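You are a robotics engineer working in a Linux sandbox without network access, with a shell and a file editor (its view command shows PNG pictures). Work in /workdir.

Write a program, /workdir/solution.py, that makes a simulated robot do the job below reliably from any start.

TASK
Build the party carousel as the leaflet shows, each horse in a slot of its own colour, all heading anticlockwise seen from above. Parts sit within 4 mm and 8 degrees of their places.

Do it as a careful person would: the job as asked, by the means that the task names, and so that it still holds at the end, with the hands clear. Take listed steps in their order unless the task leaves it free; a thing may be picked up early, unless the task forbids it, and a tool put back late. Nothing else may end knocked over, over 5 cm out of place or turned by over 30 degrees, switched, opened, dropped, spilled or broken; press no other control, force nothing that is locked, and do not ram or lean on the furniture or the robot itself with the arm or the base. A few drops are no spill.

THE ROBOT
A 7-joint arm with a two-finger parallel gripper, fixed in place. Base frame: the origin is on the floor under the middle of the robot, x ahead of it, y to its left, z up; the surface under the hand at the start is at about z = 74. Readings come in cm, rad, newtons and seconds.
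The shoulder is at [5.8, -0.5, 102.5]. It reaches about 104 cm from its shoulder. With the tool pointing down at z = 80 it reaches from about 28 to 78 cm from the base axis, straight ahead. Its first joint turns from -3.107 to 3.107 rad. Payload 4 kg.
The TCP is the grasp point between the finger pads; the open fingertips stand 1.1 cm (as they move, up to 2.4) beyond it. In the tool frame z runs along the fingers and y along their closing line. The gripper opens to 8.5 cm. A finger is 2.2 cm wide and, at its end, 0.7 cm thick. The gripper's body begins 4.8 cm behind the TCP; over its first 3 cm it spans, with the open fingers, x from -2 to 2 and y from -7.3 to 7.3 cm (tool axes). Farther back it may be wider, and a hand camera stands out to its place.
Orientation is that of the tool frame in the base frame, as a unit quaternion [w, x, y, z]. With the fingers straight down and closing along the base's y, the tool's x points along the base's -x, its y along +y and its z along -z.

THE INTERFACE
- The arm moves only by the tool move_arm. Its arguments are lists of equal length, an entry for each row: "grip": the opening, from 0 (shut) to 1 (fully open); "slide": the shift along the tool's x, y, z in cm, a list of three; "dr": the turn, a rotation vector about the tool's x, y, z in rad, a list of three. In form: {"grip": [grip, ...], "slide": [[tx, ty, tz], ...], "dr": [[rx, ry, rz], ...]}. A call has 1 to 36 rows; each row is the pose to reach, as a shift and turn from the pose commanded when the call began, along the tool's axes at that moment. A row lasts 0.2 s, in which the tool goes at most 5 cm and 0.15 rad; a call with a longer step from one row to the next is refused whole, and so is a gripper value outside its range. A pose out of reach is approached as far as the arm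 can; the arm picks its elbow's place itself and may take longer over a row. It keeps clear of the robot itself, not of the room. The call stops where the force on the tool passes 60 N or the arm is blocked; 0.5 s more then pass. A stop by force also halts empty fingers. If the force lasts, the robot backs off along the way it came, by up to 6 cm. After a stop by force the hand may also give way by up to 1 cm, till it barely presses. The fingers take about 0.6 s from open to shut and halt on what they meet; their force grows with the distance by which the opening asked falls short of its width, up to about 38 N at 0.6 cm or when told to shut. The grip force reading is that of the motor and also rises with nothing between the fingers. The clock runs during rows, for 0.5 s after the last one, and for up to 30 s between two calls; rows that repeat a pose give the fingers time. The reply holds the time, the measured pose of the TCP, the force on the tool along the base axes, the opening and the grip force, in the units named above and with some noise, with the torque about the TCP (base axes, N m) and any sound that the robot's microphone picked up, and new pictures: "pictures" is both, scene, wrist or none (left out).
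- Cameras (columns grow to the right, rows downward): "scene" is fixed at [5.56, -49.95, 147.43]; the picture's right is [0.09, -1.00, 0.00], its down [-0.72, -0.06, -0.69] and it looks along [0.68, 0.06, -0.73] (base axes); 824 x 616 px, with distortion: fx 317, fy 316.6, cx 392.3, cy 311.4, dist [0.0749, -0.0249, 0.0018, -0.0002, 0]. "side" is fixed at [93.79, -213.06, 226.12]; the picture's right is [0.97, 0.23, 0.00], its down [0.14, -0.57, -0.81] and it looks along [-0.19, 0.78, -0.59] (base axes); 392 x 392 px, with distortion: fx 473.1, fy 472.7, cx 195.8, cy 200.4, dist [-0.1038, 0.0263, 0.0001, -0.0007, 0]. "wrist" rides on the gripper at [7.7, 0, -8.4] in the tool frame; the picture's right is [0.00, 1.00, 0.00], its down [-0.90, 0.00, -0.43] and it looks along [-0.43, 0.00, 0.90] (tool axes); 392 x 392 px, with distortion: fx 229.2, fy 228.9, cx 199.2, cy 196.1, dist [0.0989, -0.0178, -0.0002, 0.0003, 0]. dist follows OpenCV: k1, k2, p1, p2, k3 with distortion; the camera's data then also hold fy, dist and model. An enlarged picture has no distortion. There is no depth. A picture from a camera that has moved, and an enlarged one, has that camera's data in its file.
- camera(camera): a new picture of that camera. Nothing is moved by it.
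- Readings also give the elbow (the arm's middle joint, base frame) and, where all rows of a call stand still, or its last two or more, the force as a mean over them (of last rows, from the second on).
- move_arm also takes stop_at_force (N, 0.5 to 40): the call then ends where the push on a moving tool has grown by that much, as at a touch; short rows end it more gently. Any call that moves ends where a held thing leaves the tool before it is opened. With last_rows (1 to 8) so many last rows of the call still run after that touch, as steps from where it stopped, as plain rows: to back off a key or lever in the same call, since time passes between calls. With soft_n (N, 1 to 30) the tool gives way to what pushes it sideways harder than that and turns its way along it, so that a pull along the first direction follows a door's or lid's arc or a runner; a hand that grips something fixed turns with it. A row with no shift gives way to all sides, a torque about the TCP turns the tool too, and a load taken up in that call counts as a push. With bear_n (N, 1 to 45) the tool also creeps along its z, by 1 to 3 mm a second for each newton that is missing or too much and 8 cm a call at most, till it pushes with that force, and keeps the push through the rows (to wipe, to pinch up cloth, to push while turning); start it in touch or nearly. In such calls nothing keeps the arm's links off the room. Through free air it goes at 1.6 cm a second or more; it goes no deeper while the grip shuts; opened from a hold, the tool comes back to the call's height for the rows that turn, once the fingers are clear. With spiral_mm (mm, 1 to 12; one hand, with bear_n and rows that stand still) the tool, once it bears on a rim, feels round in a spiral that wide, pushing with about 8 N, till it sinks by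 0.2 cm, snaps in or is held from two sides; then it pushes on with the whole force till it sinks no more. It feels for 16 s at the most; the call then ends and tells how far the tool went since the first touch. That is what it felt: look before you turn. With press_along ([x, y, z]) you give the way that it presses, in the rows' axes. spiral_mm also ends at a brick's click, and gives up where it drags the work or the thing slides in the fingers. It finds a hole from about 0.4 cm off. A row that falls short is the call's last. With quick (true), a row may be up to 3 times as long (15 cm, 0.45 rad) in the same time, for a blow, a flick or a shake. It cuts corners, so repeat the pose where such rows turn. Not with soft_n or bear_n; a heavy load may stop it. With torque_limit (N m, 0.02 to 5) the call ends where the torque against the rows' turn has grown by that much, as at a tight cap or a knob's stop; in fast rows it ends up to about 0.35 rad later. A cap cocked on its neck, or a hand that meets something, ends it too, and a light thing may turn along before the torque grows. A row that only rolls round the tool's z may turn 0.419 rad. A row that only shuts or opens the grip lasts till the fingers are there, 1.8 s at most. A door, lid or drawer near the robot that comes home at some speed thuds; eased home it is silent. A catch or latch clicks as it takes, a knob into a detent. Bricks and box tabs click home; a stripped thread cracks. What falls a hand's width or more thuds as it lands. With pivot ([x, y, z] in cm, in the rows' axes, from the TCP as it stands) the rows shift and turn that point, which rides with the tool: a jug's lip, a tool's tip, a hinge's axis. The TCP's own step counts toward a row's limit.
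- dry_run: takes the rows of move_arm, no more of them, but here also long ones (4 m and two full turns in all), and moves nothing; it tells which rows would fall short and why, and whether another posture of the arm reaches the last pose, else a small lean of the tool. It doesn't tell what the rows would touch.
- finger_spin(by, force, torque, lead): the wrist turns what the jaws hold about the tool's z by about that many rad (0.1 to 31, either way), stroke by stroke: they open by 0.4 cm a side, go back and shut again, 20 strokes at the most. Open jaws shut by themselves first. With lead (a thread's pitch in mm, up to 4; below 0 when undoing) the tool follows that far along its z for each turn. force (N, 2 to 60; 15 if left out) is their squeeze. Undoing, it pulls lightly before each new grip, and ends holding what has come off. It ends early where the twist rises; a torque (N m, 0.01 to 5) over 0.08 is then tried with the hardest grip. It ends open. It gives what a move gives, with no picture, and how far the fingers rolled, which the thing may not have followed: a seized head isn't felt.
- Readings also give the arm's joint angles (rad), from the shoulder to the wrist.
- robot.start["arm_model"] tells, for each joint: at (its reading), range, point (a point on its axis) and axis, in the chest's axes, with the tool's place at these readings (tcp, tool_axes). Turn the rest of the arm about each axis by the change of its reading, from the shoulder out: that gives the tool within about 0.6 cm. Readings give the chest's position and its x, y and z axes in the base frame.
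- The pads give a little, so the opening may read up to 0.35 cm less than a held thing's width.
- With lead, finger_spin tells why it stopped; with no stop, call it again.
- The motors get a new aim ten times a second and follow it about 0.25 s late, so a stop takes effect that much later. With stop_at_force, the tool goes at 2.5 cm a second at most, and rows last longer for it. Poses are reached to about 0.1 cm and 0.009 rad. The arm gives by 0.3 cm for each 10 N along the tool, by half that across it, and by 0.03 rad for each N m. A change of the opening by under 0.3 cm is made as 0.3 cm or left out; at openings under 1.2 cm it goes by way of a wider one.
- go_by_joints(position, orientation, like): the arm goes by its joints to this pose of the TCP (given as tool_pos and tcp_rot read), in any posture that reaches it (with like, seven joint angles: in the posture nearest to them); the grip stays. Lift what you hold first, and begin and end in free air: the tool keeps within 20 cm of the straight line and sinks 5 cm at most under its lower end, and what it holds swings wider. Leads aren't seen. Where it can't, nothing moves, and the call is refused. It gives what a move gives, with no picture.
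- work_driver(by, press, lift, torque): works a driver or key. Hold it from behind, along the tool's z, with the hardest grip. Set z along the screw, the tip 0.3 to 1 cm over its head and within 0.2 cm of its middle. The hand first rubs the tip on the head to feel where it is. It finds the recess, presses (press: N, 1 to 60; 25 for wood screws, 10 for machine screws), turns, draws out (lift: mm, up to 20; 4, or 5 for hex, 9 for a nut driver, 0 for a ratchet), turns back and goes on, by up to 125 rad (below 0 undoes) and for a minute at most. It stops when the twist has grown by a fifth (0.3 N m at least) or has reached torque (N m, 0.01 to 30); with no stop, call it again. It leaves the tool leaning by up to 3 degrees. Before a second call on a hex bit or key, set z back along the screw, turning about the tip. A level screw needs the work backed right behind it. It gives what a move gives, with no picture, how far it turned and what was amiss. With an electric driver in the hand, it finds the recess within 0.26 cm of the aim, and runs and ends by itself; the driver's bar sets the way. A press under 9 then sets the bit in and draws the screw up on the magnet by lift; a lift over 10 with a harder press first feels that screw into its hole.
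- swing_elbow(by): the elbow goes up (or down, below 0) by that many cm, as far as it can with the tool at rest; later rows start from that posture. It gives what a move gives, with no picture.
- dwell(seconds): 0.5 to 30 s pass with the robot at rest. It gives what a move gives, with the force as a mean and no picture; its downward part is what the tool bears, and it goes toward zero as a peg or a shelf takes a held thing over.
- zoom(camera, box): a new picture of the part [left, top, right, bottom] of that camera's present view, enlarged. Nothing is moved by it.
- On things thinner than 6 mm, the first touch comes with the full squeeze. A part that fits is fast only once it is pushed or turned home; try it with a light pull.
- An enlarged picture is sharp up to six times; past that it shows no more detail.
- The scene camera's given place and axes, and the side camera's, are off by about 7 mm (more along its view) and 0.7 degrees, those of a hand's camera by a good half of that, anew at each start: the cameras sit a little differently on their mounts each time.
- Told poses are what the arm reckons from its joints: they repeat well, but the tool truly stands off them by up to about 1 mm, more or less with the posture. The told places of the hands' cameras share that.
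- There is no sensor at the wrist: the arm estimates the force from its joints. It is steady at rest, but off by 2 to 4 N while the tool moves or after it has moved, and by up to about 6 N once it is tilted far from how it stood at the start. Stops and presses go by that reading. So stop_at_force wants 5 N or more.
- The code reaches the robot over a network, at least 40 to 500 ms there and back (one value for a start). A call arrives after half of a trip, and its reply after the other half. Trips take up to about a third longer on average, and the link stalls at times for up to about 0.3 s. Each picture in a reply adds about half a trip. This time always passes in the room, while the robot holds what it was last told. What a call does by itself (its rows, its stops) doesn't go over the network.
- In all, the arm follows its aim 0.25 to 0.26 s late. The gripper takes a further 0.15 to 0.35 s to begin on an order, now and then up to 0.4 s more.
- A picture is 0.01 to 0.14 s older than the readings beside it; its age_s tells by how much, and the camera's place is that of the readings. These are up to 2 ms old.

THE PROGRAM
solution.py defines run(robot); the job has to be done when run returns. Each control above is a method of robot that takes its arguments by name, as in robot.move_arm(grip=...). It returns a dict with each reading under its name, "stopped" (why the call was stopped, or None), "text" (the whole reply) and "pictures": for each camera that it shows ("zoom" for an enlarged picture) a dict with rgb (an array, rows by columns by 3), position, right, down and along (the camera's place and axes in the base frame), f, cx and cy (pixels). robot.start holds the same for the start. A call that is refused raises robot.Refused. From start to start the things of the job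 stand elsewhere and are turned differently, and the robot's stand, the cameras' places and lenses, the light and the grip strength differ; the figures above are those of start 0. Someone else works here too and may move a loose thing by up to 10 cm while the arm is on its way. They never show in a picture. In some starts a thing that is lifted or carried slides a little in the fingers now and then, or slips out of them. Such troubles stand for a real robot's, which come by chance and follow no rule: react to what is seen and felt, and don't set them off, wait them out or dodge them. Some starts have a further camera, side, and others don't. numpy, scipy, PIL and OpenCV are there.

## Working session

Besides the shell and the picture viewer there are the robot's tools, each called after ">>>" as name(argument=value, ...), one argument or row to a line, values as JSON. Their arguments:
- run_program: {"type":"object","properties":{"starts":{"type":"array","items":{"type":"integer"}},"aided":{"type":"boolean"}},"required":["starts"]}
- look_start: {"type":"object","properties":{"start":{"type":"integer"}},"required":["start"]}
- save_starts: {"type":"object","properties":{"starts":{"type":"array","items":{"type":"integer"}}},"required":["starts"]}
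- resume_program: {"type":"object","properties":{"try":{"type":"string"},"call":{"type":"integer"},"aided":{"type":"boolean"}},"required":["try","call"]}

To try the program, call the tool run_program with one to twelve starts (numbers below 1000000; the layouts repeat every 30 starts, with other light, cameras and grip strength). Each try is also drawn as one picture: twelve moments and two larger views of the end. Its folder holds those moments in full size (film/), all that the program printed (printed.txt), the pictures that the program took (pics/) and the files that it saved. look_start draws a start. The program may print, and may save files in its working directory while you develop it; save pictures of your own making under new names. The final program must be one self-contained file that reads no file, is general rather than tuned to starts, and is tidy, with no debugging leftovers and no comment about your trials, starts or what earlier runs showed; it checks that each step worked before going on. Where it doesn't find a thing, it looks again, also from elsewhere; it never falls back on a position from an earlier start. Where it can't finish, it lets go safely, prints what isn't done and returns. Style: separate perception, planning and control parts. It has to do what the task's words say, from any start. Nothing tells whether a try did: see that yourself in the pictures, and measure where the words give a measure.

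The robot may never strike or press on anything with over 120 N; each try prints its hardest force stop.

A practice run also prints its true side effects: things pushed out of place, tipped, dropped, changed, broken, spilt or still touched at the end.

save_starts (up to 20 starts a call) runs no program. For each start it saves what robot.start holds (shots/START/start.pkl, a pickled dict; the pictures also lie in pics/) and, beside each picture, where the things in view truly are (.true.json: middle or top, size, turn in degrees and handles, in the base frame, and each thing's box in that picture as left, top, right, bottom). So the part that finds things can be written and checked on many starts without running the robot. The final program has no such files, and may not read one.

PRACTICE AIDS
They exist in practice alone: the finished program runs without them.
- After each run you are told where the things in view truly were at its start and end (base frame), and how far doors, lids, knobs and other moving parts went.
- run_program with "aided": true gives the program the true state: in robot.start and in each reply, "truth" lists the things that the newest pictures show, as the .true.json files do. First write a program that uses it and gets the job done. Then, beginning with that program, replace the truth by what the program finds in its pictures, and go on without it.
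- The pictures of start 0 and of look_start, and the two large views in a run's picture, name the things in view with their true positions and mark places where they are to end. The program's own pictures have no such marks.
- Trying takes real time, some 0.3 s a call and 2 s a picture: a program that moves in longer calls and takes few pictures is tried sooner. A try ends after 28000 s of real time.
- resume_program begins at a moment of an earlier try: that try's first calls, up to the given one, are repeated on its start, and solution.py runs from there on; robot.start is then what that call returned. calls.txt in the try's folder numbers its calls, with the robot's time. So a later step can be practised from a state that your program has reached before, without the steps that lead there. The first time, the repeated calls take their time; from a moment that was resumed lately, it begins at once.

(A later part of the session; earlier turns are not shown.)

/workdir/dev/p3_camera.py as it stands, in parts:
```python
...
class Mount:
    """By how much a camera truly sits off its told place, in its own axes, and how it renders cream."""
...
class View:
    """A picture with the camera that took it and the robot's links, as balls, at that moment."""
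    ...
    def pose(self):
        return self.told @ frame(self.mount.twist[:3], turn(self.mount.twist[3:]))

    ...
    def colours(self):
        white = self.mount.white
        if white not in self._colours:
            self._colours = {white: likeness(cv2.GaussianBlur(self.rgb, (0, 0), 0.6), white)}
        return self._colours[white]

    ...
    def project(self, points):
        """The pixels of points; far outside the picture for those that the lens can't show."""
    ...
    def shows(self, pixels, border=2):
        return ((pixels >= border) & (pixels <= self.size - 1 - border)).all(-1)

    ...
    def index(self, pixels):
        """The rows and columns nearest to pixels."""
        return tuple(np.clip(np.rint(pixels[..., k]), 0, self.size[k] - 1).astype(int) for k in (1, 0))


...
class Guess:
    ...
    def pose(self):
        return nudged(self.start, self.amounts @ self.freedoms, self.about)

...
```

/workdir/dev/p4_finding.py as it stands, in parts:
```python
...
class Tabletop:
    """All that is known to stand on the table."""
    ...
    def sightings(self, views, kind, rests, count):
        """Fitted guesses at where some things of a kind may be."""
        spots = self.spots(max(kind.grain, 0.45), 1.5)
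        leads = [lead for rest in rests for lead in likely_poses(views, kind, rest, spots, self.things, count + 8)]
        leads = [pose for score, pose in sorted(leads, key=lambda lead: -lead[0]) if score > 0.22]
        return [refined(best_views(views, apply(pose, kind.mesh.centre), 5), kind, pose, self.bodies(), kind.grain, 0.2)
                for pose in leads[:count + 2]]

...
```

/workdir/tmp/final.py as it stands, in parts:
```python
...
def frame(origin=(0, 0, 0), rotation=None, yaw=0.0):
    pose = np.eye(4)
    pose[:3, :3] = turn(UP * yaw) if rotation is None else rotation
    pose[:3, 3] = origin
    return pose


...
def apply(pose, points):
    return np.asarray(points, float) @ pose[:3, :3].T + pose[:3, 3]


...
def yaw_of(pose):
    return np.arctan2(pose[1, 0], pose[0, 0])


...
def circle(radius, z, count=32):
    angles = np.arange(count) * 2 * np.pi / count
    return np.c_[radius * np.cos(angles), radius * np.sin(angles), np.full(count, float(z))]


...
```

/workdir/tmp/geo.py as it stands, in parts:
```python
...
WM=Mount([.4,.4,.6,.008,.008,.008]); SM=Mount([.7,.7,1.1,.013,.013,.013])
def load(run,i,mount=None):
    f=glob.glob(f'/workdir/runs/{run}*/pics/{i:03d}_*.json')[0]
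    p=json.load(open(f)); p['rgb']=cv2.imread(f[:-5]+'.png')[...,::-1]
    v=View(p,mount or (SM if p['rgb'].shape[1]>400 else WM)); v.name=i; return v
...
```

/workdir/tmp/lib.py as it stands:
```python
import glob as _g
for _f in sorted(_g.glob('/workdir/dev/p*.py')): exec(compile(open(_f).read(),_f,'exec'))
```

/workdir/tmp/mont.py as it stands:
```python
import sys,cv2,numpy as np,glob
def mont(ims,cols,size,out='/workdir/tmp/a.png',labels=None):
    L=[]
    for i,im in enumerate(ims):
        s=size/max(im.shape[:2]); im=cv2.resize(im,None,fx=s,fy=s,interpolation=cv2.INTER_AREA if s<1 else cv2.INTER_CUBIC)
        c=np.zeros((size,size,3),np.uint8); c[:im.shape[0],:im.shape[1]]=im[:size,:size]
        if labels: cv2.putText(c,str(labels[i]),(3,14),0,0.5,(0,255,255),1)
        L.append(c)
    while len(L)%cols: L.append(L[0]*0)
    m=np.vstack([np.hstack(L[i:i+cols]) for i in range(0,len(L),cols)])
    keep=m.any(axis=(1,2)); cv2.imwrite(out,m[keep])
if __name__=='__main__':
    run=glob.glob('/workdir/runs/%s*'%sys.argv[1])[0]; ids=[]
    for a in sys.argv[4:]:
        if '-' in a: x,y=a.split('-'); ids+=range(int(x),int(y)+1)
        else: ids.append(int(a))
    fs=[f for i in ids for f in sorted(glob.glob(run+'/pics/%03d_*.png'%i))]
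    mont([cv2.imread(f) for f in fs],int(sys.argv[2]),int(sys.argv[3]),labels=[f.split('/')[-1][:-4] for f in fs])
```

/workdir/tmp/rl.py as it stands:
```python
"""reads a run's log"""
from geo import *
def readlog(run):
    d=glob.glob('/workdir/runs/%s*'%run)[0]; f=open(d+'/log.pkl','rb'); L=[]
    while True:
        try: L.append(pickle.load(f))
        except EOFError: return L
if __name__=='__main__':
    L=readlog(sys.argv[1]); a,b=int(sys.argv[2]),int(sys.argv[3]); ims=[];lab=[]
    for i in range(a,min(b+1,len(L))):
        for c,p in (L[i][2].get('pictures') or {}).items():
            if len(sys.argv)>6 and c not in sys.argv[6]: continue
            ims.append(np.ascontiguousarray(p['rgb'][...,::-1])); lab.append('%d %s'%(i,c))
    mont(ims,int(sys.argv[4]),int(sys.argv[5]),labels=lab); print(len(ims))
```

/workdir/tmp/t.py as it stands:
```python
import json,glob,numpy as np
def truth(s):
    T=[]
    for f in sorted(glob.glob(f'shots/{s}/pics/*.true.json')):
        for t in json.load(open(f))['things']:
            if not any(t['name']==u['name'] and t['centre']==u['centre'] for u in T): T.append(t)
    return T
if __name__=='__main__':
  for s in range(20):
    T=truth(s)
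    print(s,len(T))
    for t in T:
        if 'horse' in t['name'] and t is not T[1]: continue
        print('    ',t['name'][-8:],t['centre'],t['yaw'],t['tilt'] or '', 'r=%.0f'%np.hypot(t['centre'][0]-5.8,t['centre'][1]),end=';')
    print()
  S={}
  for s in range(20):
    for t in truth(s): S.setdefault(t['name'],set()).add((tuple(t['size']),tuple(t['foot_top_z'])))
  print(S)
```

>>> run_program(
  starts=[100,101,102,103,104,105,106,107,108,109],
  aided=true,
)

```text
start 100: the program ran to its end; ended at 715 s after 351 calls; force stops 0; side effects: carousel jar1 on the floor; picture: runs/017_start100/film.png
truly, at the start (base frame, cm): carousel base middle [48.6, 22.5, 75.8], turned -56.0 degrees; pink horse middle [26.7, 43.0, 79.6], turned -44.0 degrees; blue horse middle [15.8, 44.7, 79.6], turned -44.0 degrees; green horse middle [28.7, 32.1, 79.6], turned -44.0 degrees; pink horse middle [33.2, 36.7, 79.6], turned -44.0 degrees; blue horse middle [20.3, 49.3, 79.6], turned -44.0 degrees; green horse middle [22.3, 38.4, 79.6], turned -44.0 degrees; striped column middle [59.7, 38.0, 81.0], turned 35.0 degrees; carousel deck middle [66.4, 2.1, 74.9], turned 64.0 degrees; favour jar middle [6.1, 54.9, 76.1], turned -54.0 degrees; favour jar middle [26.9, 55.8, 76.1], turned -119.0 degrees; favour jar middle [38.5, 63.9, 76.1], turned -82.0 degrees; favour jar middle [30.7, 71.9, 76.1], turned -28.0 degrees; upper post middle [88.4, 23.4, 77.4], turned -49.0 degrees; striped canopy middle [46.5, 53.7, 76.2], turned -63.0 degrees; carousel flag middle [61.5, 47.1, 77.0], turned -43.0 degrees
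truly, at the end (base frame, cm): carousel base middle [48.6, 22.5, 75.8], turned -56.0 degrees; pink horse middle [70.4, 40.6, 74.3], turned -38.0 degrees; blue horse middle [15.7, 44.8, 79.6], turned -44.0 degrees; green horse middle [45.5, 15.7, 80.4], turned -26.0 degrees; pink horse middle [44.4, 28.6, 80.4], turned -146.0 degrees; blue horse middle [44.0, 35.4, 77.1], turned 146.0 degrees; green horse middle [51.9, 29.1, 80.4], turned 154.0 degrees; striped column middle [48.6, 22.4, 82.8], turned 35.0 degrees; carousel deck middle [48.6, 22.4, 86.8], turned 125.0 degrees; favour jar middle [27.5, 7.7, 1.7], turned 43.0 degrees; favour jar middle [54.9, 21.4, 88.4], turned -169.0 degrees; favour jar middle [48.0, 35.4, 76.1], turned 118.0 degrees; favour jar middle [36.8, 55.4, 75.7], turned -108.0 degrees; upper post middle [67.6, 34.9, 75.8], turned 110.0 degrees; striped canopy middle [52.7, 52.3, 76.2], turned 96.0 degrees; carousel flag middle [60.1, 35.7, 74.6], turned -31.0 degrees

start 101: the program ran to its end; ended at 622 s after 350 calls; force stops 0; side effects: none; picture: runs/017_start101/film.png
truly, at the start (base frame, cm): carousel base middle [50.6, 15.9, 75.8], turned -46.0 degrees; pink horse middle [31.5, 34.5, 79.6], turned -44.0 degrees; blue horse middle [20.6, 36.1, 79.6], turned -44.0 degrees; green horse middle [33.5, 23.6, 79.6], turned -44.0 degrees; pink horse middle [38.0, 28.2, 79.6], turned -44.0 degrees; blue horse middle [25.0, 40.7, 79.6], turned -44.0 degrees; green horse middle [27.1, 29.9, 79.6], turned -44.0 degrees; striped column middle [90.4, -2.2, 81.0], turned 115.0 degrees; carousel deck middle [65.8, -2.6, 74.9], turned -48.0 degrees; favour jar middle [34.3, 47.1, 76.1], turned -21.0 degrees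; favour jar middle [27.8, 50.8, 76.1], turned 64.0 degrees; favour jar middle [15.6, 44.0, 76.1], turned 68.0 degrees; favour jar middle [37.3, 59.6, 76.1], turned -26.0 degrees; upper post middle [89.8, 8.2, 77.4], turned 16.0 degrees; striped canopy middle [45.7, 39.7, 76.2], turned -49.0 degrees; carousel flag middle [86.2, 25.4, 77.0], turned 171.0 degrees
truly, at the end (base frame, cm): carousel base middle [50.6, 15.9, 75.8], turned -46.0 degrees; pink horse middle [35.9, 39.9, 74.3], turned -48.0 degrees; green horse middle [46.6, 18.7, 87.1], turned -88.0 degrees; pink horse middle [44.5, 22.3, 80.4], turned -122.0 degrees; blue horse middle [28.7, 43.0, 75.0], turned -85.0 degrees; green horse middle [22.3, 25.6, 74.6], turned -42.0 degrees; carousel deck middle [50.6, 15.9, 86.8], turned -45.0 degrees; favour jar middle [38.2, 33.6, 75.7], turned -143.0 degrees; favour jar middle [12.8, 41.8, 76.1], turned 87.0 degrees; favour jar middle [67.4, 36.1, 75.7], turned -43.0 degrees; striped canopy middle [50.6, 15.9, 94.2], turned -90.0 degrees; carousel flag middle [77.7, 29.7, 74.6], turned 176.0 degrees; column holder middle [75.3, 13.1, 75.1], turned -45.0 degrees; leaflet middle [63.9, 58.3, 87.3], turned -37.0 degrees
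Setback: the jar has moved.
Setback: the jar was not where it had been.

start 102: the program ran to its end; ended at 681 s after 345 calls; force stops 0; side effects: none; picture: runs/017_start102/film.png
truly, at the start (base frame, cm): carousel base middle [54.7, 12.5, 75.8], turned -43.0 degrees; pink horse middle [33.9, 29.0, 79.6], turned -47.0 degrees; blue horse middle [23.1, 31.2, 79.6], turned -47.0 degrees; green horse middle [35.3, 18.0, 79.6], turned -47.0 degrees; pink horse middle [40.0, 22.4, 79.6], turned -47.0 degrees; blue horse middle [27.8, 35.6, 79.6], turned -47.0 degrees; green horse middle [29.2, 24.6, 79.6], turned -47.0 degrees; striped column middle [70.7, 22.7, 81.0], turned 104.0 degrees; carousel deck middle [70.9, -5.3, 74.9], turned 46.0 degrees; favour jar middle [39.4, 51.4, 76.1], turned -174.0 degrees; favour jar middle [32.0, 47.3, 76.1], turned -56.0 degrees; favour jar middle [66.2, 33.8, 76.1], turned -59.0 degrees; favour jar middle [14.7, 38.4, 76.1], turned -22.0 degrees; upper post middle [82.9, 18.8, 77.4], turned -143.0 degrees; striped canopy middle [47.6, 33.3, 76.2], turned -46.0 degrees; carousel flag middle [91.3, -4.4, 77.0], turned -100.0 degrees
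truly, at the end (base frame, cm): carousel base middle [54.7, 12.5, 75.8], turned -43.0 degrees; pink horse middle [49.5, 17.3, 80.4], turned -133.0 degrees; blue horse middle [46.3, 20.2, 75.6], turned -54.0 degrees; green horse middle [45.8, 20.6, 76.1], turned -135.0 degrees; pink horse middle [52.8, 15.2, 80.4], turned 11.0 degrees; blue horse middle [61.7, 14.6, 80.4], turned 107.0 degrees; green horse middle [54.2, 9.6, 79.0], turned 152.0 degrees; striped column middle [54.7, 12.5, 82.8], turned 137.0 degrees; carousel deck middle [54.8, 12.5, 86.8], turned 47.0 degrees; favour jar middle [48.3, 12.3, 88.4], turned 144.0 degrees; favour jar middle [42.7, 25.6, 76.0], turned 6.0 degrees; favour jar middle [66.6, 34.2, 76.1], turned -42.0 degrees; favour jar middle [19.4, 40.8, 75.7], turned -59.0 degrees; upper post middle [54.8, 12.4, 91.2], turned 137.0 degrees; striped canopy middle [54.8, 12.4, 94.2], turned -88.0 degrees; carousel flag middle [90.4, -1.3, 74.6], turned 74.0 degrees

start 103: the program ran to its end; ended at 640 s after 326 calls; force stops 0; side effects: none; picture: runs/017_start103/film.png
truly, at the start (base frame, cm): carousel base middle [48.8, 27.6, 75.8], turned -45.0 degrees; pink horse middle [28.2, 42.6, 79.6], turned -47.0 degrees; blue horse middle [17.4, 44.9, 79.6], turned -47.0 degrees; green horse middle [29.6, 31.7, 79.6], turned -47.0 degrees; pink horse middle [34.3, 36.0, 79.6], turned -47.0 degrees; blue horse middle [22.1, 49.2, 79.6], turned -47.0 degrees; green horse middle [23.5, 38.3, 79.6], turned -47.0 degrees; striped column middle [66.3, 37.2, 81.0], turned -144.0 degrees; carousel deck middle [64.5, 3.8, 74.9], turned -70.0 degrees; favour jar middle [25.7, 60.8, 76.1], turned 33.0 degrees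; favour jar middle [24.1, 67.5, 76.1], turned 71.0 degrees; favour jar middle [36.6, 60.0, 76.1], turned 119.0 degrees; favour jar middle [54.9, 45.8, 76.1], turned -22.0 degrees; upper post middle [90.8, 19.6, 77.4], turned -53.0 degrees; striped canopy middle [42.2, 50.7, 76.2], turned -44.0 degrees; carousel flag middle [62.1, 34.1, 77.0], turned -18.0 degrees
truly, at the end (base frame, cm): carousel base middle [48.8, 27.6, 75.8], turned -45.0 degrees; pink horse middle [38.3, 38.1, 74.8], turned 61.0 degrees; blue horse middle [41.7, 25.7, 80.4], turned -75.0 degrees; green horse middle [40.1, 31.9, 76.6], turned -151.0 degrees; pink horse middle [43.6, 32.8, 80.4], turned -135.0 degrees; blue horse middle [41.7, 38.8, 75.1], turned 158.0 degrees; green horse middle [46.5, 44.0, 74.6], turned -132.0 degrees; striped column middle [60.9, 16.0, 75.8], turned 110.0 degrees; carousel deck middle [64.8, 3.9, 74.9], turned -70.0 degrees; favour jar middle [36.2, 42.7, 76.0], turned 23.0 degrees; favour jar middle [25.0, 67.4, 76.1], turned 74.0 degrees; favour jar middle [74.6, 38.0, 75.7], turned -5.0 degrees; favour jar middle [52.7, 43.8, 76.1], turned -14.0 degrees; upper post middle [96.3, 0.6, 75.8], turned 16.0 degrees; striped canopy middle [46.3, 45.0, 78.3], turned -44.0 degrees; carousel flag middle [59.5, 42.2, 74.6], turned 151.0 degrees

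start 104: the program ran to its end; ended at 643 s after 353 calls; force stops 0; side effects: carousel post on the floor; picture: runs/017_start104/film.png
truly, at the start (base frame, cm): carousel base middle [54.3, 10.7, 75.8], turned 142.0 degrees; pink horse middle [34.9, 30.3, 79.6], turned -41.0 degrees; blue horse middle [23.9, 31.3, 79.6], turned -41.0 degrees; green horse middle [37.6, 19.6, 79.6], turned -41.0 degrees; pink horse middle [41.8, 24.5, 79.6], turned -41.0 degrees; blue horse middle [28.1, 36.2, 79.6], turned -41.0 degrees; green horse middle [30.8, 25.5, 79.6], turned -41.0 degrees; striped column middle [77.5, 28.1, 81.0], turned -80.0 degrees; carousel deck middle [74.1, -12.1, 74.9], turned -177.0 degrees; favour jar middle [41.2, 46.5, 76.1], turned -73.0 degrees; favour jar middle [25.6, 51.7, 76.1], turned -10.0 degrees; favour jar middle [64.5, 29.4, 76.1], turned -180.0 degrees; favour jar middle [32.2, 60.4, 76.1], turned -37.0 degrees; upper post middle [98.9, 2.2, 77.4], turned -166.0 degrees; striped canopy middle [50.0, 35.5, 76.2], turned -42.0 degrees; carousel flag middle [71.8, 20.7, 77.0], turned 18.0 degrees
truly, at the end (base frame, cm): carousel base middle [54.3, 10.7, 75.8], turned 142.0 degrees; pink horse middle [48.5, 15.2, 80.4], turned -128.0 degrees; blue horse middle [26.3, 30.4, 79.6], turned -45.0 degrees; green horse middle [55.3, 18.0, 80.4], turned 172.0 degrees; pink horse middle [64.3, 1.8, 74.3], turned -14.0 degrees; blue horse middle [61.2, 13.5, 80.4], turned 112.0 degrees; green horse middle [53.3, 3.4, 80.4], turned -8.0 degrees; striped column middle [54.3, 10.7, 82.8], turned -128.0 degrees; carousel deck middle [54.3, 10.7, 86.8], turned -127.0 degrees; favour jar middle [55.2, 4.3, 88.4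], turned -126.0 degrees; favour jar middle [53.4, 17.0, 88.4], turned -58.0 degrees; favour jar middle [61.6, 28.3, 76.1], turned -180.0 degrees; favour jar middle [60.5, 11.6, 88.4], turned -88.0 degrees; upper post middle [22.4, -32.5, 1.8], turned 109.0 degrees; striped canopy middle [50.5, 36.2, 76.2], turned -42.0 degrees; carousel flag middle [62.1, 23.3, 74.6], turned 157.0 degrees

start 105: the program ran to its end; ended at 664 s after 335 calls; force stops 0; side effects: none; picture: runs/017_start105/film.png
truly, at the start (base frame, cm): carousel base middle [51.2, 20.3, 75.8], turned 134.0 degrees; pink horse middle [29.1, 38.7, 79.6], turned -47.0 degrees; blue horse middle [18.3, 40.9, 79.6], turned -47.0 degrees; green horse middle [30.5, 27.7, 79.6], turned -47.0 degrees; pink horse middle [35.2, 32.0, 79.6], turned -47.0 degrees; blue horse middle [23.0, 45.3, 79.6], turned -47.0 degrees; green horse middle [24.4, 34.3, 79.6], turned -47.0 degrees; striped column middle [79.4, 41.4, 81.0], turned 118.0 degrees; carousel deck middle [70.2, -0.7, 74.9], turned -43.0 degrees; favour jar middle [37.3, 68.7, 76.1], turned 173.0 degrees; favour jar middle [12.6, 53.2, 76.1], turned 98.0 degrees; favour jar middle [28.3, 51.9, 76.1], turned -159.0 degrees; favour jar middle [35.7, 56.3, 76.1], turned 179.0 degrees; upper post middle [89.6, 15.8, 77.4], turned 83.0 degrees; striped canopy middle [41.4, 44.0, 76.2], turned -128.0 degrees; carousel flag middle [56.2, 41.3, 77.0], turned 3.0 degrees
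truly, at the end (base frame, cm): carousel base middle [51.2, 20.3, 75.8], turned 134.0 degrees; pink horse middle [56.3, 14.9, 80.4], turned 44.0 degrees; blue horse middle [44.1, 18.5, 80.4], turned -76.0 degrees; green horse middle [49.1, 13.2, 80.4], turned -17.0 degrees; pink horse middle [46.1, 25.1, 80.4], turned -137.0 degrees; blue horse middle [31.2, 40.0, 76.1], turned -54.0 degrees; green horse middle [39.6, 26.2, 74.3], turned 119.0 degrees; striped column middle [51.2, 20.2, 82.8], turned 44.0 degrees; carousel deck middle [70.8, 8.4, 74.9], turned 169.0 degrees; favour jar middle [55.5, 18.4, 77.5], turned 108.0 degrees; favour jar middle [28.0, 45.6, 75.6], turned 38.0 degrees; favour jar middle [30.6, 51.4, 76.1], turned -160.0 degrees; favour jar middle [35.6, 56.4, 76.1], turned 170.0 degrees; upper post middle [52.2, 18.7, 92.3], turned 137.0 degrees; striped canopy middle [44.1, 30.8, 80.6], turned -175.0 degrees; carousel flag middle [48.7, 21.5, 76.5], turned -68.0 degrees

start 106: the program ran to its end; ended at 1971 s after 627 calls; force stops 0; side effects: none; picture: runs/017_start106/film.png
truly, at the start (base frame, cm): carousel base middle [52.3, 17.0, 75.8], turned -45.0 degrees; pink horse middle [30.5, 34.0, 79.6], turned -45.0 degrees; blue horse middle [19.6, 35.8, 79.6], turned -45.0 degrees; green horse middle [32.4, 23.1, 79.6], turned -45.0 degrees; pink horse middle [36.9, 27.7, 79.6], turned -45.0 degrees; blue horse middle [24.1, 40.3, 79.6], turned -45.0 degrees; green horse middle [26.0, 29.5, 79.6], turned -45.0 degrees; striped column middle [83.4, 17.3, 81.0], turned 53.0 degrees; carousel deck middle [66.9, -6.3, 74.9], turned -155.0 degrees; favour jar middle [66.6, 30.9, 76.1], turned 7.0 degrees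; favour jar middle [35.2, 44.9, 76.1], turned -53.0 degrees; favour jar middle [30.7, 49.3, 76.1], turned 67.0 degrees; favour jar middle [15.7, 51.4, 76.1], turned 4.0 degrees; upper post middle [84.7, 26.2, 77.4], turned 29.0 degrees; striped canopy middle [44.2, 37.8, 76.2], turned -45.0 degrees; carousel flag middle [67.1, 18.5, 74.7], turned -169.0 degrees
truly, at the end (base frame, cm): carousel base middle [52.3, 17.0, 75.8], turned -45.0 degrees; pink horse middle [57.2, 12.0, 80.4], turned 45.0 degrees; blue horse middle [26.3, 37.2, 76.1], turned -32.0 degrees; green horse middle [50.4, 9.8, 80.4], turned -15.0 degrees; pink horse middle [47.3, 22.0, 80.4], turned -135.0 degrees; blue horse middle [45.1, 15.1, 80.4], turned -75.0 degrees; green horse middle [28.6, 29.8, 79.6], turned -60.0 degrees; striped column middle [52.3, 17.0, 82.8], turned 135.0 degrees; carousel deck middle [62.1, 5.7, 80.4], turned -145.0 degrees; favour jar middle [66.6, 30.9, 76.1], turned 7.0 degrees; favour jar middle [52.1, 31.8, 76.1], turned -64.0 degrees; favour jar middle [31.9, 49.5, 76.1], turned 64.0 degrees; favour jar middle [45.9, 29.1, 76.1], turned -17.0 degrees; upper post middle [84.7, 26.2, 77.4], turned 29.0 degrees; striped canopy middle [43.5, 40.2, 76.2], turned -43.0 degrees; carousel flag middle [65.2, 19.8, 74.6], turned -177.0 degrees
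Setback: the blue horse slipped out of the fingers.
Setback: the green horse slipped out of the fingers.
Setback: no blue horse can be taken.
Setback: no blue horse can be taken.
Setback: no blue horse can be taken.
Setback: no blue horse can be taken.
Setback: no blue horse can be taken.
Setback: no blue horse can be taken.
Setback: no blue horse can be taken.

start 107: the program ran to its end; ended at 224 s after 77 calls; force stops 0; side effects: none; picture: runs/017_start107/film.png
truly, at the start (base frame, cm): carousel base middle [43.1, -14.5, 75.8], turned -89.0 degrees; pink horse middle [40.6, 12.1, 79.6], turned -84.0 degrees; blue horse middle [33.4, 20.4, 79.6], turned -84.0 degrees; green horse middle [35.1, 2.5, 79.6], turned -84.0 degrees; pink horse middle [41.5, 3.1, 79.6], turned -84.0 degrees; blue horse middle [39.8, 21.1, 79.6], turned -84.0 degrees; green horse middle [34.3, 11.5, 79.6], turned -84.0 degrees; striped column middle [55.4, -16.9, 75.8], turned -5.0 degrees; carousel deck middle [39.1, -45.1, 74.9], turned -38.0 degrees; favour jar middle [51.4, 25.8, 76.1], turned -41.0 degrees; favour jar middle [66.5, 23.0, 76.1], turned 123.0 degrees; favour jar middle [58.1, 20.9, 76.1], turned 108.0 degrees; favour jar middle [59.1, 31.6, 76.1], turned -106.0 degrees; upper post middle [69.6, -24.5, 77.4], turned 98.0 degrees; striped canopy middle [53.0, 5.5, 76.2], turned -90.0 degrees; carousel flag middle [47.7, -0.6, 74.6], turned 23.0 degrees
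truly, at the end (base frame, cm): carousel base middle [43.1, -14.5, 75.8], turned -89.0 degrees; pink horse middle [40.6, 12.1, 79.6], turned -84.0 degrees; blue horse middle [33.4, 20.4, 79.6], turned -84.0 degrees; green horse middle [35.1, 2.5, 79.6], turned -84.0 degrees; pink horse middle [41.5, 3.1, 79.6], turned -84.0 degrees; blue horse middle [39.8, 21.1, 79.6], turned -84.0 degrees; green horse middle [34.3, 11.5, 79.6], turned -84.0 degrees; striped column middle [55.4, -16.9, 75.8], turned -5.0 degrees; carousel deck middle [39.1, -45.1, 74.9], turned -38.0 degrees; favour jar middle [51.4, 25.8, 76.1], turned -41.0 degrees; favour jar middle [66.5, 23.0, 76.1], turned 123.0 degrees; favour jar middle [58.1, 20.9, 76.1], turned 108.0 degrees; favour jar middle [59.1, 31.6, 76.1], turned -106.0 degrees; upper post middle [69.6, -24.5, 77.4], turned 98.0 degrees; striped canopy middle [53.0, 5.5, 76.2], turned -90.0 degrees; carousel flag middle [47.7, -0.6, 74.6], turned 23.0 degrees
Setback: the base is not where it seemed to be.
Setback: the base is not where it seemed to be.
Setback: the base is not where it seemed to be.
Setback: the base is not where it seemed to be.
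Setback: the base is not where it seemed to be.
Setback: the base is not where it seemed to be.
Setback: the base is not where it seemed to be.
Traceback (most recent call last):
  File "/workdir/tmp/harness.py", line 31, in go
    try: (main or lib.run)(ROBOT)
         ~~~~~~~~~~~~~~~~~^^^^^^^
  File "/workdir/tmp/inject.py", line 20, in collect
    install(); B=Builder(robot); W=B.tabletop; B.persist(B.scout.survey); built={BASE:W.things[0]}; D=[]; broken=False
                                               ~~~~~~~~~^^^^^^^^^^^^^^^^
  File "/workdir/dev/p9_job.py", line 244, in persist
    return step(*arguments)
  File "/workdir/dev/p8_scout.py", line 57, in survey
    raise Setback("the base is not where it seemed to be")
lib.Setback: the base is not where it seemed to be

start 108: the program ran to its end; ended at 641 s after 343 calls; force stops 0; side effects: none; picture: runs/017_start108/film.png
truly, at the start (base frame, cm): carousel base middle [45.1, 19.5, 75.8], turned -130.0 degrees; pink horse middle [21.9, 40.5, 79.6], turned -44.0 degrees; blue horse middle [11.0, 42.2, 79.6], turned -44.0 degrees; green horse middle [23.8, 29.6, 79.6], turned -44.0 degrees; pink horse middle [28.3, 34.2, 79.6], turned -44.0 degrees; blue horse middle [15.4, 46.8, 79.6], turned -44.0 degrees; green horse middle [17.4, 35.9, 79.6], turned -44.0 degrees; striped column middle [56.9, 31.1, 81.0], turned 103.0 degrees; carousel deck middle [62.7, -2.9, 74.9], turned -84.0 degrees; favour jar middle [2.6, 49.5, 76.1], turned 51.0 degrees; favour jar middle [18.4, 67.5, 76.1], turned -15.0 degrees; favour jar middle [18.4, 55.4, 76.1], turned 97.0 degrees; favour jar middle [26.4, 62.5, 76.1], turned 134.0 degrees; upper post middle [73.6, 19.5, 77.4], turned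 -39.0 degrees; striped canopy middle [34.0, 47.5, 76.2], turned 163.0 degrees; carousel flag middle [68.9, 23.2, 74.7], turned -36.0 degrees
truly, at the end (base frame, cm): carousel base middle [45.1, 19.5, 75.8], turned -130.0 degrees; pink horse middle [27.0, 36.8, 79.6], turned -40.0 degrees; blue horse middle [35.0, 31.4, 74.3], turned -171.0 degrees; green horse middle [37.9, 20.9, 80.4], turned -100.0 degrees; pink horse middle [42.8, 35.5, 74.3], turned 180.0 degrees; blue horse middle [48.5, 16.8, 76.8], turned 4.0 degrees; green horse middle [56.9, 19.4, 75.5], turned 54.0 degrees; striped column middle [45.1, 19.5, 82.8], turned 140.0 degrees; carousel deck middle [45.1, 19.5, 86.8], turned -40.0 degrees; favour jar middle [33.7, 38.0, 76.1], turned 12.0 degrees; favour jar middle [51.6, 20.1, 88.4], turned -68.0 degrees; favour jar middle [45.7, 13.2, 88.4], turned 39.0 degrees; favour jar middle [29.5, 64.4, 76.1], turned 128.0 degrees; upper post middle [45.2, 19.5, 91.2], turned -39.0 degrees; striped canopy middle [45.2, 19.5, 94.2], turned 140.0 degrees; carousel flag middle [60.0, 32.0, 74.6], turned 95.0 degrees

start 109: the program ran to its end; ended at 716 s after 349 calls; force stops 0; side effects: none; picture: runs/017_start109/film.png
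truly, at the start (base frame, cm): carousel base middle [41.5, -16.0, 75.8], turned -91.0 degrees; pink horse middle [40.7, 15.4, 79.6], turned -90.0 degrees; blue horse middle [34.3, 24.5, 79.6], turned -90.0 degrees; green horse middle [34.2, 6.5, 79.6], turned -90.0 degrees; pink horse middle [40.6, 6.4, 79.6], turned -90.0 degrees; blue horse middle [40.7, 24.4, 79.6], turned -90.0 degrees; green horse middle [34.3, 15.5, 79.6], turned -90.0 degrees; striped column middle [75.3, -30.6, 81.0], turned -105.0 degrees; carousel deck middle [42.5, -40.0, 74.9], turned 88.0 degrees; favour jar middle [63.7, 28.9, 76.1], turned 165.0 degrees; favour jar middle [47.2, 34.5, 76.1], turned 124.0 degrees; favour jar middle [51.2, 24.8, 76.1], turned -151.0 degrees; favour jar middle [59.3, 23.5, 76.1], turned 174.0 degrees; upper post middle [59.7, -20.0, 77.4], turned 136.0 degrees; striped canopy middle [53.9, 7.4, 76.2], turned 21.0 degrees; carousel flag middle [49.8, -56.2, 77.0], turned -48.0 degrees
truly, at the end (base frame, cm): carousel base middle [41.5, -16.0, 75.8], turned -91.0 degrees; pink horse middle [41.4, -23.4, 80.4], turned 0.0 degrees; green horse middle [37.2, -16.0, 77.2], turned 146.0 degrees; carousel deck middle [41.5, -16.0, 86.8], turned 90.0 degrees; favour jar middle [58.9, 25.0, 75.7], turned 132.0 degrees; favour jar middle [45.7, 32.5, 76.1], turned 123.0 degrees; favour jar middle [57.6, 16.9, 75.7], turned -109.0 degrees; favour jar middle [37.0, -11.5, 88.4], turned 173.0 degrees; striped canopy middle [41.5, -16.0, 94.2], turned 1.0 degrees; carousel flag middle [51.5, -39.1, 74.6], turned 17.0 degrees; column holder middle [57.5, -34.0, 75.1], turned -90.0 degrees
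Setback: the blue horse slipped out of the fingers.
Setback: no blue horse can be taken.
Setback: no blue horse can be taken.
Setback: no blue horse can be taken.
Setback: no blue horse can be taken.
Setback: no blue horse can be taken.
Setback: no blue horse can be taken.
Setback: no blue horse can be taken.
```

```bash
cd /workdir && python3 - <<'E'
import sys; sys.path.insert(0,'tmp')
from rl import *
np.set_printoptions(precision=2,suppress=True)
L=readlog('017_start107'); ims=[];lab=[]
for i in range(0,12):
    for c,p in (L[i][2].get('pictures') or {}).items():
        if c=='side': continue
        ims.append(np.ascontiguousarray(p['rgb'][...,::-1])); lab.append('%d %s'%(i,c))
        v=View(p,WM if c=='wrist' else SM); T=Tabletop()
        px=v.project(apply(frame((43.1,-14.5,74)),circle(4.5,1.8))); px2=v.project(apply(frame((43.1,-14.5,74)),circle(13,0)))
        print(i,c,[(round(float(g.agreement),2),g.pose[:2,3],round(yaw_of(g.pose)*57.3)) for g in T.sightings([v],BASE,BASE.rests,1)],np.median(v.rgb[v.index(px)],0), np.median(v.colours[v.index(px)][:,CREAM]),np.median(v.rgb[v.index(px2)],0),np.median(v.colours[v.index(px2)][:,TABLE]))
mont(ims,4,390,labels=lab)
E
```

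```text
0 scene [(0.79, array([ 41.85, -13.8 ]), 90), (0.05, array([ 35.64, -43.98]), 130), (0.03, array([ 44.06, -17.05]), 115)] [211.  193.5 169.5] 1.0 [78. 85. 95.] 0.9980986
0 wrist [] [189.5 151.  120. ] 0.2859875 [75.5 66.5 66.5] 0.31913793
4 wrist [] [192.  153.5 123. ] 0.30903292 [74.5 71.  73. ] 0.5685853
6 wrist [] [188. 151. 121.] 0.32641706 [76.  70.  72.5] 0.34863392
8 wrist [] [200. 161. 130.] 0.37686306 [81.5 78.  81. ] 0.24197793
10 wrist [(0.01, array([ 57.22, -49.8 ]), 97)] [216.5 173.5 139. ] 0.32166877 [89. 84. 83.] 0.39640325
11 scene [(0.79, array([ 41.86, -13.8 ]), 90), (0.04, array([ 35.62, -44.  ]), 129), (0.03, array([ 44.16, -16.91]), 115)] [205.  187.  162.5] 1.0 [77.5 80.5 86.5] 0.99913013
```

View /workdir/tmp/a.png

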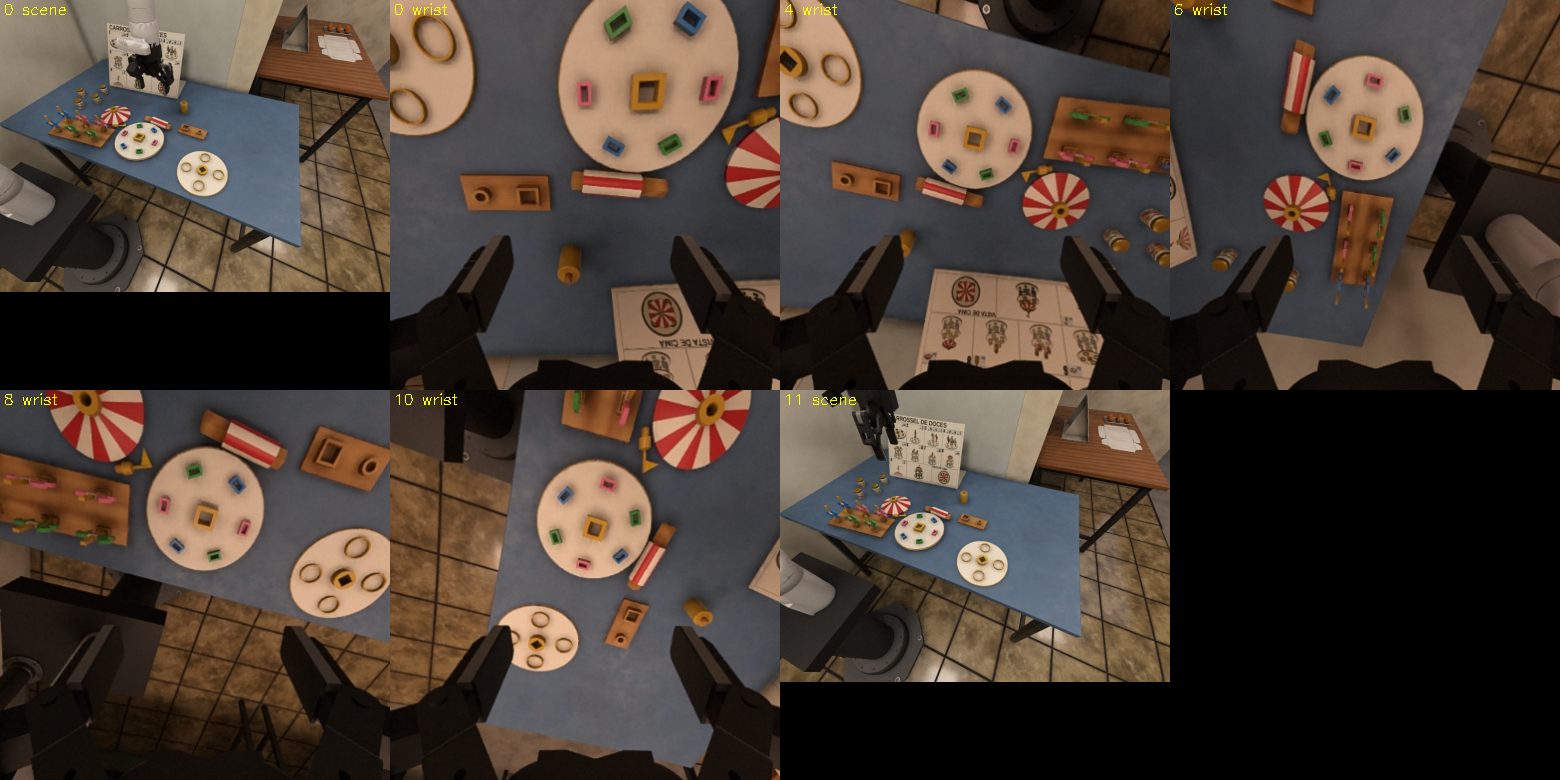

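>>> save_starts(
  starts=[200,201,202,203,204,205,206,207,208,209,210,211,212,213,214,215,216,217,218,219],
)

```text
shots/200: start.pkl, pics/000_scene.true.json, pics/000_wrist.true.json, pics/000_side.true.json
shots/201: start.pkl, pics/000_scene.true.json, pics/000_wrist.true.json, pics/000_side.true.json
shots/202: start.pkl, pics/000_scene.true.json, pics/000_wrist.true.json
shots/203: start.pkl, pics/000_scene.true.json, pics/000_wrist.true.json
shots/204: start.pkl, pics/000_scene.true.json, pics/000_wrist.true.json
shots/205: start.pkl, pics/000_scene.true.json, pics/000_wrist.true.json, pics/000_side.true.json
shots/206: start.pkl, pics/000_scene.true.json, pics/000_wrist.true.json, pics/000_side.true.json
shots/207: start.pkl, pics/000_scene.true.json, pics/000_wrist.true.json, pics/000_side.true.json
shots/208: start.pkl, pics/000_scene.true.json, pics/000_wrist.true.json, pics/000_side.true.json
shots/209: start.pkl, pics/000_scene.true.json, pics/000_wrist.true.json, pics/000_side.true.json
shots/210: start.pkl, pics/000_scene.true.json, pics/000_wrist.true.json, pics/000_side.true.json
shots/211: start.pkl, pics/000_scene.true.json, pics/000_wrist.true.json, pics/000_side.true.json
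shots/212: start.pkl, pics/000_scene.true.json, pics/000_wrist.true.json, pics/000_side.true.json
shots/213: start.pkl, pics/000_scene.true.json, pics/000_wrist.true.json
shots/214: start.pkl, pics/000_scene.true.json, pics/000_wrist.true.json, pics/000_side.true.json
shots/215: start.pkl, pics/000_scene.true.json, pics/000_wrist.true.json, pics/000_side.true.json
shots/216: start.pkl, pics/000_scene.true.json, pics/000_wrist.true.json
shots/217: start.pkl, pics/000_scene.true.json, pics/000_wrist.true.json, pics/000_side.true.json
shots/218: start.pkl, pics/000_scene.true.json, pics/000_wrist.true.json, pics/000_side.true.json
shots/219: start.pkl, pics/000_scene.true.json, pics/000_wrist.true.json, pics/000_side.true.json
```

>>> save_starts(
  starts=[220,221,222,223,224,225,226,227,228,229,230,231,232,233,234,235,236,237,238,239],
)

```text
shots/220: start.pkl, pics/000_scene.true.json, pics/000_wrist.true.json, pics/000_side.true.json
shots/221: start.pkl, pics/000_scene.true.json, pics/000_wrist.true.json, pics/000_side.true.json
shots/222: start.pkl, pics/000_scene.true.json, pics/000_wrist.true.json, pics/000_side.true.json
shots/223: start.pkl, pics/000_scene.true.json, pics/000_wrist.true.json, pics/000_side.true.json
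shots/224: start.pkl, pics/000_scene.true.json, pics/000_wrist.true.json, pics/000_side.true.json
shots/225: start.pkl, pics/000_scene.true.json, pics/000_wrist.true.json
shots/226: start.pkl, pics/000_scene.true.json, pics/000_wrist.true.json, pics/000_side.true.json
shots/227: start.pkl, pics/000_scene.true.json, pics/000_wrist.true.json, pics/000_side.true.json
shots/228: start.pkl, pics/000_scene.true.json, pics/000_wrist.true.json, pics/000_side.true.json
shots/229: start.pkl, pics/000_scene.true.json, pics/000_wrist.true.json, pics/000_side.true.json
shots/230: start.pkl, pics/000_scene.true.json, pics/000_wrist.true.json
shots/231: start.pkl, pics/000_scene.true.json, pics/000_wrist.true.json
shots/232: start.pkl, pics/000_scene.true.json, pics/000_wrist.true.json
shots/233: start.pkl, pics/000_scene.true.json, pics/000_wrist.true.json, pics/000_side.true.json
shots/234: start.pkl, pics/000_scene.true.json, pics/000_wrist.true.json, pics/000_side.true.json
shots/235: start.pkl, pics/000_scene.true.json, pics/000_wrist.true.json, pics/000_side.true.json
shots/236: start.pkl, pics/000_scene.true.json, pics/000_wrist.true.json, pics/000_side.true.json
shots/237: start.pkl, pics/000_scene.true.json, pics/000_wrist.true.json, pics/000_side.true.json
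shots/238: start.pkl, pics/000_scene.true.json, pics/000_wrist.true.json
shots/239: start.pkl, pics/000_scene.true.json, pics/000_wrist.true.json, pics/000_side.true.json
```

>>> save_starts(
  starts=[240,241,242,243,244,245,246,247,248,249,250,251,252,253,254,255,256,257,258,259],
)

```text
shots/240: start.pkl, pics/000_scene.true.json, pics/000_wrist.true.json, pics/000_side.true.json
shots/241: start.pkl, pics/000_scene.true.json, pics/000_wrist.true.json, pics/000_side.true.json
shots/242: start.pkl, pics/000_scene.true.json, pics/000_wrist.true.json
shots/243: start.pkl, pics/000_scene.true.json, pics/000_wrist.true.json, pics/000_side.true.json
shots/244: start.pkl, pics/000_scene.true.json, pics/000_wrist.true.json, pics/000_side.true.json
shots/245: start.pkl, pics/000_scene.true.json, pics/000_wrist.true.json, pics/000_side.true.json
shots/246: start.pkl, pics/000_scene.true.json, pics/000_wrist.true.json
shots/247: start.pkl, pics/000_scene.true.json, pics/000_wrist.true.json
shots/248: start.pkl, pics/000_scene.true.json, pics/000_wrist.true.json, pics/000_side.true.json
shots/249: start.pkl, pics/000_scene.true.json, pics/000_wrist.true.json
shots/250: start.pkl, pics/000_scene.true.json, pics/000_wrist.true.json, pics/000_side.true.json
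shots/251: start.pkl, pics/000_scene.true.json, pics/000_wrist.true.json, pics/000_side.true.json
shots/252: start.pkl, pics/000_scene.true.json, pics/000_wrist.true.json
shots/253: start.pkl, pics/000_scene.true.json, pics/000_wrist.true.json, pics/000_side.true.json
shots/254: start.pkl, pics/000_scene.true.json, pics/000_wrist.true.json, pics/000_side.true.json
shots/255: start.pkl, pics/000_scene.true.json, pics/000_wrist.true.json, pics/000_side.true.json
shots/256: start.pkl, pics/000_scene.true.json, pics/000_wrist.true.json
shots/257: start.pkl, pics/000_scene.true.json, pics/000_wrist.true.json, pics/000_side.true.json
shots/258: start.pkl, pics/000_scene.true.json, pics/000_wrist.true.json
shots/259: start.pkl, pics/000_scene.true.json, pics/000_wrist.true.json
```

>>> save_starts(
  starts=[260,261,262,263,264,265,266,267,268,269,270,271,272,273,274,275,276,277,278,279],
)

```text
shots/260: start.pkl, pics/000_scene.true.json, pics/000_wrist.true.json, pics/000_side.true.json
shots/261: start.pkl, pics/000_scene.true.json, pics/000_wrist.true.json, pics/000_side.true.json
shots/262: start.pkl, pics/000_scene.true.json, pics/000_wrist.true.json, pics/000_side.true.json
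shots/263: start.pkl, pics/000_scene.true.json, pics/000_wrist.true.json, pics/000_side.true.json
shots/264: start.pkl, pics/000_scene.true.json, pics/000_wrist.true.json, pics/000_side.true.json
shots/265: start.pkl, pics/000_scene.true.json, pics/000_wrist.true.json, pics/000_side.true.json
shots/266: start.pkl, pics/000_scene.true.json, pics/000_wrist.true.json
shots/267: start.pkl, pics/000_scene.true.json, pics/000_wrist.true.json, pics/000_side.true.json
shots/268: start.pkl, pics/000_scene.true.json, pics/000_wrist.true.json, pics/000_side.true.json
shots/269: start.pkl, pics/000_scene.true.json, pics/000_wrist.true.json, pics/000_side.true.json
shots/270: start.pkl, pics/000_scene.true.json, pics/000_wrist.true.json, pics/000_side.true.json
shots/271: start.pkl, pics/000_scene.true.json, pics/000_wrist.true.json, pics/000_side.true.json
shots/272: start.pkl, pics/000_scene.true.json, pics/000_wrist.true.json, pics/000_side.true.json
shots/273: start.pkl, pics/000_scene.true.json, pics/000_wrist.true.json
shots/274: start.pkl, pics/000_scene.true.json, pics/000_wrist.true.json, pics/000_side.true.json
shots/275: start.pkl, pics/000_scene.true.json, pics/000_wrist.true.json, pics/000_side.true.json
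shots/276: start.pkl, pics/000_scene.true.json, pics/000_wrist.true.json, pics/000_side.true.json
shots/277: start.pkl, pics/000_scene.true.json, pics/000_wrist.true.json
shots/278: start.pkl, pics/000_scene.true.json, pics/000_wrist.true.json
shots/279: start.pkl, pics/000_scene.true.json, pics/000_wrist.true.json, pics/000_side.true.json
```

```bash
cd /workdir && cat tmp/f2.py; ls shots/200 shots/200/pics; df -h /workdir | tail -1
```

```text
from geo import *
from t import truth
import time,os,lib
os.chdir('/workdir')
np.set_printoptions(precision=3,suppress=True)
NAME={'carousel base':BASE,'carousel deck':DECK,'striped column':COLUMN,'favour jar':JAR,'upper post':POST,'striped canopy':CANOPY,'carousel flag':FLAG,'pink horse':HORSES[PINK],'blue horse':HORSES[BLUE],'green horse':HORSES[GREEN]}
def check(W,s):
    out=[]
    for t in truth(s):
        c=W.of_kind(NAME[t['name']]); d=[np.linalg.norm((x.middle-t['centre'])[:2]) for x in c]
        out.append(t['name'].split()[-1][:3]+(':%.2f'%min(d) if d else ':MISSING'))
        if 'horse' in t['name'] and d and abs(wrap(yaw_of(c[np.argmin(d)].pose)-np.radians(t['yaw'])))>1: out[-1]+='!'
    print(' '.join(out))
def loadlog(d):
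    log=pickle.load(open(d+'/log.pkl','rb')); M={"wrist": Mount([0.4, 0.4, 0.6, 0.008, 0.008, 0.008]),"scene": Mount([0.7, 0.7, 1.1, 0.013, 0.013, 0.013])}
    V={}
    for tag,cam,p,l in log: V.setdefault((tag,cam),[]).append(View(p,M[cam],l))
    return V,M
if __name__=='__main__':
  for s in map(int,sys.argv[1:]):
    V,M=loadlog(f'runs/010_start{s}'); W=Tabletop(); t0=time.time()
    W.seek(V['start','scene'],[BASE],.25); b=W.things[0]; hi=V['high','wrist']; sc=V['high','scene']
    g=refined(hi[:1],BASE,b.pose,[],2,.1); M['wrist'].balance(hi,g.pose); M['scene'].balance(sc,g.pose)
    g=refined(hi,BASE,g.pose,[],.8,.05,[M['wrist']]); b.pose=g.pose
    W.trace_edge(hi+sc); W.seek(hi,[DECK,RACK,CANOPY,HOLDER],.45)
    gs=[seated_guess(t,2) for t in W.things]; fit(hi,gs,[],(.5,.25,.1),[M['wrist']])
    for t,g in zip(W.things,gs): t.pose=g.pose
    print(s,M['wrist'].twist)
    gs=[Guess(t.kind.mesh,t.pose,[]) for t in W.things]; fit(sc,gs,[],(3,2,1,.5,.3),[M['scene']])
    W.take_stock(hi+sc); check(W,s); print([k.name for k in W.lacking()],time.time()-t0)
    print([(t.kind.name[:3],round(float(g.agreement),2),g.count) for t in W.things if not t.support for g in [refined(sc,t.kind,t.pose,W.bodies([t]),.5,.05)]])
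    g=refined(hi+V['low','wrist'],BASE,b.pose,[],.3,.05,[M['wrist']]); print(M['wrist'].twist)
shots/200:
pics
start.pkl

shots/200/pics:
000_scene.json
000_scene.png
000_scene.true.json
000_side.json
000_side.png
000_side.true.json
000_wrist.json
000_wrist.png
000_wrist.true.json
/dev/vda        252G  9.0G   73G  12% /
```

```bash
cd /workdir && cat > tmp/wb.py <<'E'
from geo import *
import os
np.set_printoptions(precision=2,suppress=True,linewidth=200)
def shot(s):
    S=pickle.load(open('/workdir/shots/%s/start.pkl'%s,'rb')); T={}
    for c in ('scene','wrist'):
        J=json.load(open('/workdir/shots/%s/pics/000_%s.true.json'%(s,c))); J=J['things'] if isinstance(J,dict) else J
        for t in J: T[(t['name'],tuple(t['centre']))]=t
    return S,list(T.values())
ALL=sorted(map(int,os.listdir('/workdir/shots')))
if __name__=='__main__':
  R={'scene':[],'wrist':[]}
  for s in ALL:
    S,T=shot(s); b=[t for t in T if t['name']=='carousel base']
    if not b: print(s,'no base'); continue
    P=frame((*b[0]['centre'][:2],74))
    for c in R:
        v=View(S['pictures'][c],Mount([1]*6)); row=[s]
        for ring in (circle(4.5,1.8),circle(13,0)):
            px=v.project(apply(P,ring)); px=px[v.shows(px)]
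            x=v.rgb[v.index(px)]; x=x[x.max(1)>45]
            row+=[*np.median(x/x[:,1:2].clip(1),0)[[0,2]],np.median(x[:,1]),np.median(x[:,0])] if len(x)>10 else [np.nan]*4
        R[c].append(row)
  for c,r in R.items():
    r=np.array(r); print(c,len(r),np.isfinite(r[:,1]).sum()); print(np.nanpercentile(r[:,1:],[0,3,10,50,90,97,100],axis=0))
    r=r[np.isfinite(r[:,1])]; o=np.argsort(r[:,1]/r[:,2]); print(r[o[:4]]); print(r[o[-6:]]); print('dark',r[np.argsort(r[:,3])[:3]])
E
cd tmp && python3 wb.py
```

```text
scene 115 115
[[  0.98   0.8  138.5  154.5    0.77   1.04  63.    55.  ]
 [  1.     0.81 152.28 168.97   0.78   1.05  76.71  66.  ]
 [  1.01   0.83 176.   190.4    0.82   1.08  84.4   71.7 ]
 [  1.08   0.88 200.   216.     0.88   1.12 101.5   86.5 ]
 [  1.13   0.92 240.3  254.     0.94   1.21 128.6  117.2 ]
 [  1.14   0.94 253.79 255.     0.95   1.24 141.03 128.16]
 [  1.2    0.95 255.   255.     1.01   1.28 144.   144.  ]]
[[  7.     1.     0.95 254.5  255.     0.91   1.12 139.   125.  ]
 [260.     0.98   0.92 208.   203.     0.77   1.21 101.    77.  ]
 [ 15.     1.     0.93 231.5  230.     0.83   1.15 125.   105.5 ]
 [248.     1.01   0.93 187.   189.5    0.77   1.28  85.5   66.  ]]
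[[213.     1.1    0.81 195.   215.5    0.86   1.08  87.5   80.  ]
 [218.     1.13   0.83 171.   193.5    0.86   1.13  79.    69.  ]
 [221.     1.1    0.81 184.5  203.5    0.9    1.05 103.5   94.  ]
 [277.     1.12   0.81 138.5  157.5    0.85   1.1   76.5   66.  ]
 [256.     1.18   0.81 177.   207.5    0.98   1.04  89.    85.5 ]
 [262.     1.2    0.8  183.   220.     0.94   1.08  88.5   83.  ]]
dark [[277.     1.12   0.81 138.5  157.5    0.85   1.1   76.5   66.  ]
 [217.     1.12   0.83 143.   159.5    0.84   1.14  65.    55.  ]
 [ 30.     1.06   0.91 145.5  154.5    0.8    1.25  79.5   63.  ]]
wrist 115 102
[[  0.99   0.81  67.5   73.5    0.78   1.02  65.    56.  ]
 [  1.     0.83 143.72 159.22   0.82   1.06  75.42  64.11]
 [  1.     0.84 169.55 180.55   0.84   1.08  81.7   70.  ]
 [  1.08   0.88 205.   221.5    0.88   1.13 105.5   93.  ]
 [  1.11   0.93 254.   255.     0.93   1.18 143.6  127.15]
 [  1.13   0.98 255.   255.     0.95   1.21 154.37 139.16]
 [  1.13   1.   255.   255.     0.96   1.23 168.5  149.5 ]]
[[ 28.     1.     1.   255.   255.     0.83   1.21 163.   134.  ]
 [235.     1.     1.   255.   255.     0.89   1.11 168.5  149.5 ]
 [ 14.     1.     0.99 253.   253.5    0.87   1.14 155.   134.  ]
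 [208.     1.     0.98 255.   255.     0.91   1.08 147.   136.  ]]
[[227.     1.11   0.83 177.   197.     0.93   1.08  79.    76.5 ]
 [247.     1.11   0.83 170.   189.     0.88   1.1   77.    68.  ]
 [ 15.     1.12   0.83 176.   196.5    0.89   1.08  84.5   76.  ]
 [242.     1.1    0.82 231.   255.     0.92   1.02 118.   111.  ]
 [261.     1.13   0.82 152.   170.5    0.86   1.11  68.    59.  ]
 [213.     1.13   0.81 183.   207.     0.88   1.07  75.    64.5 ]]
dark [[264.     1.07   0.85  67.5   73.5    0.89   1.1  122.   109.  ]
 [233.     1.09   0.88  77.    84.     0.93   1.1  123.   114.  ]
 [258.     1.08   0.89 113.   120.     0.91   1.11 113.   102.5 ]]
```

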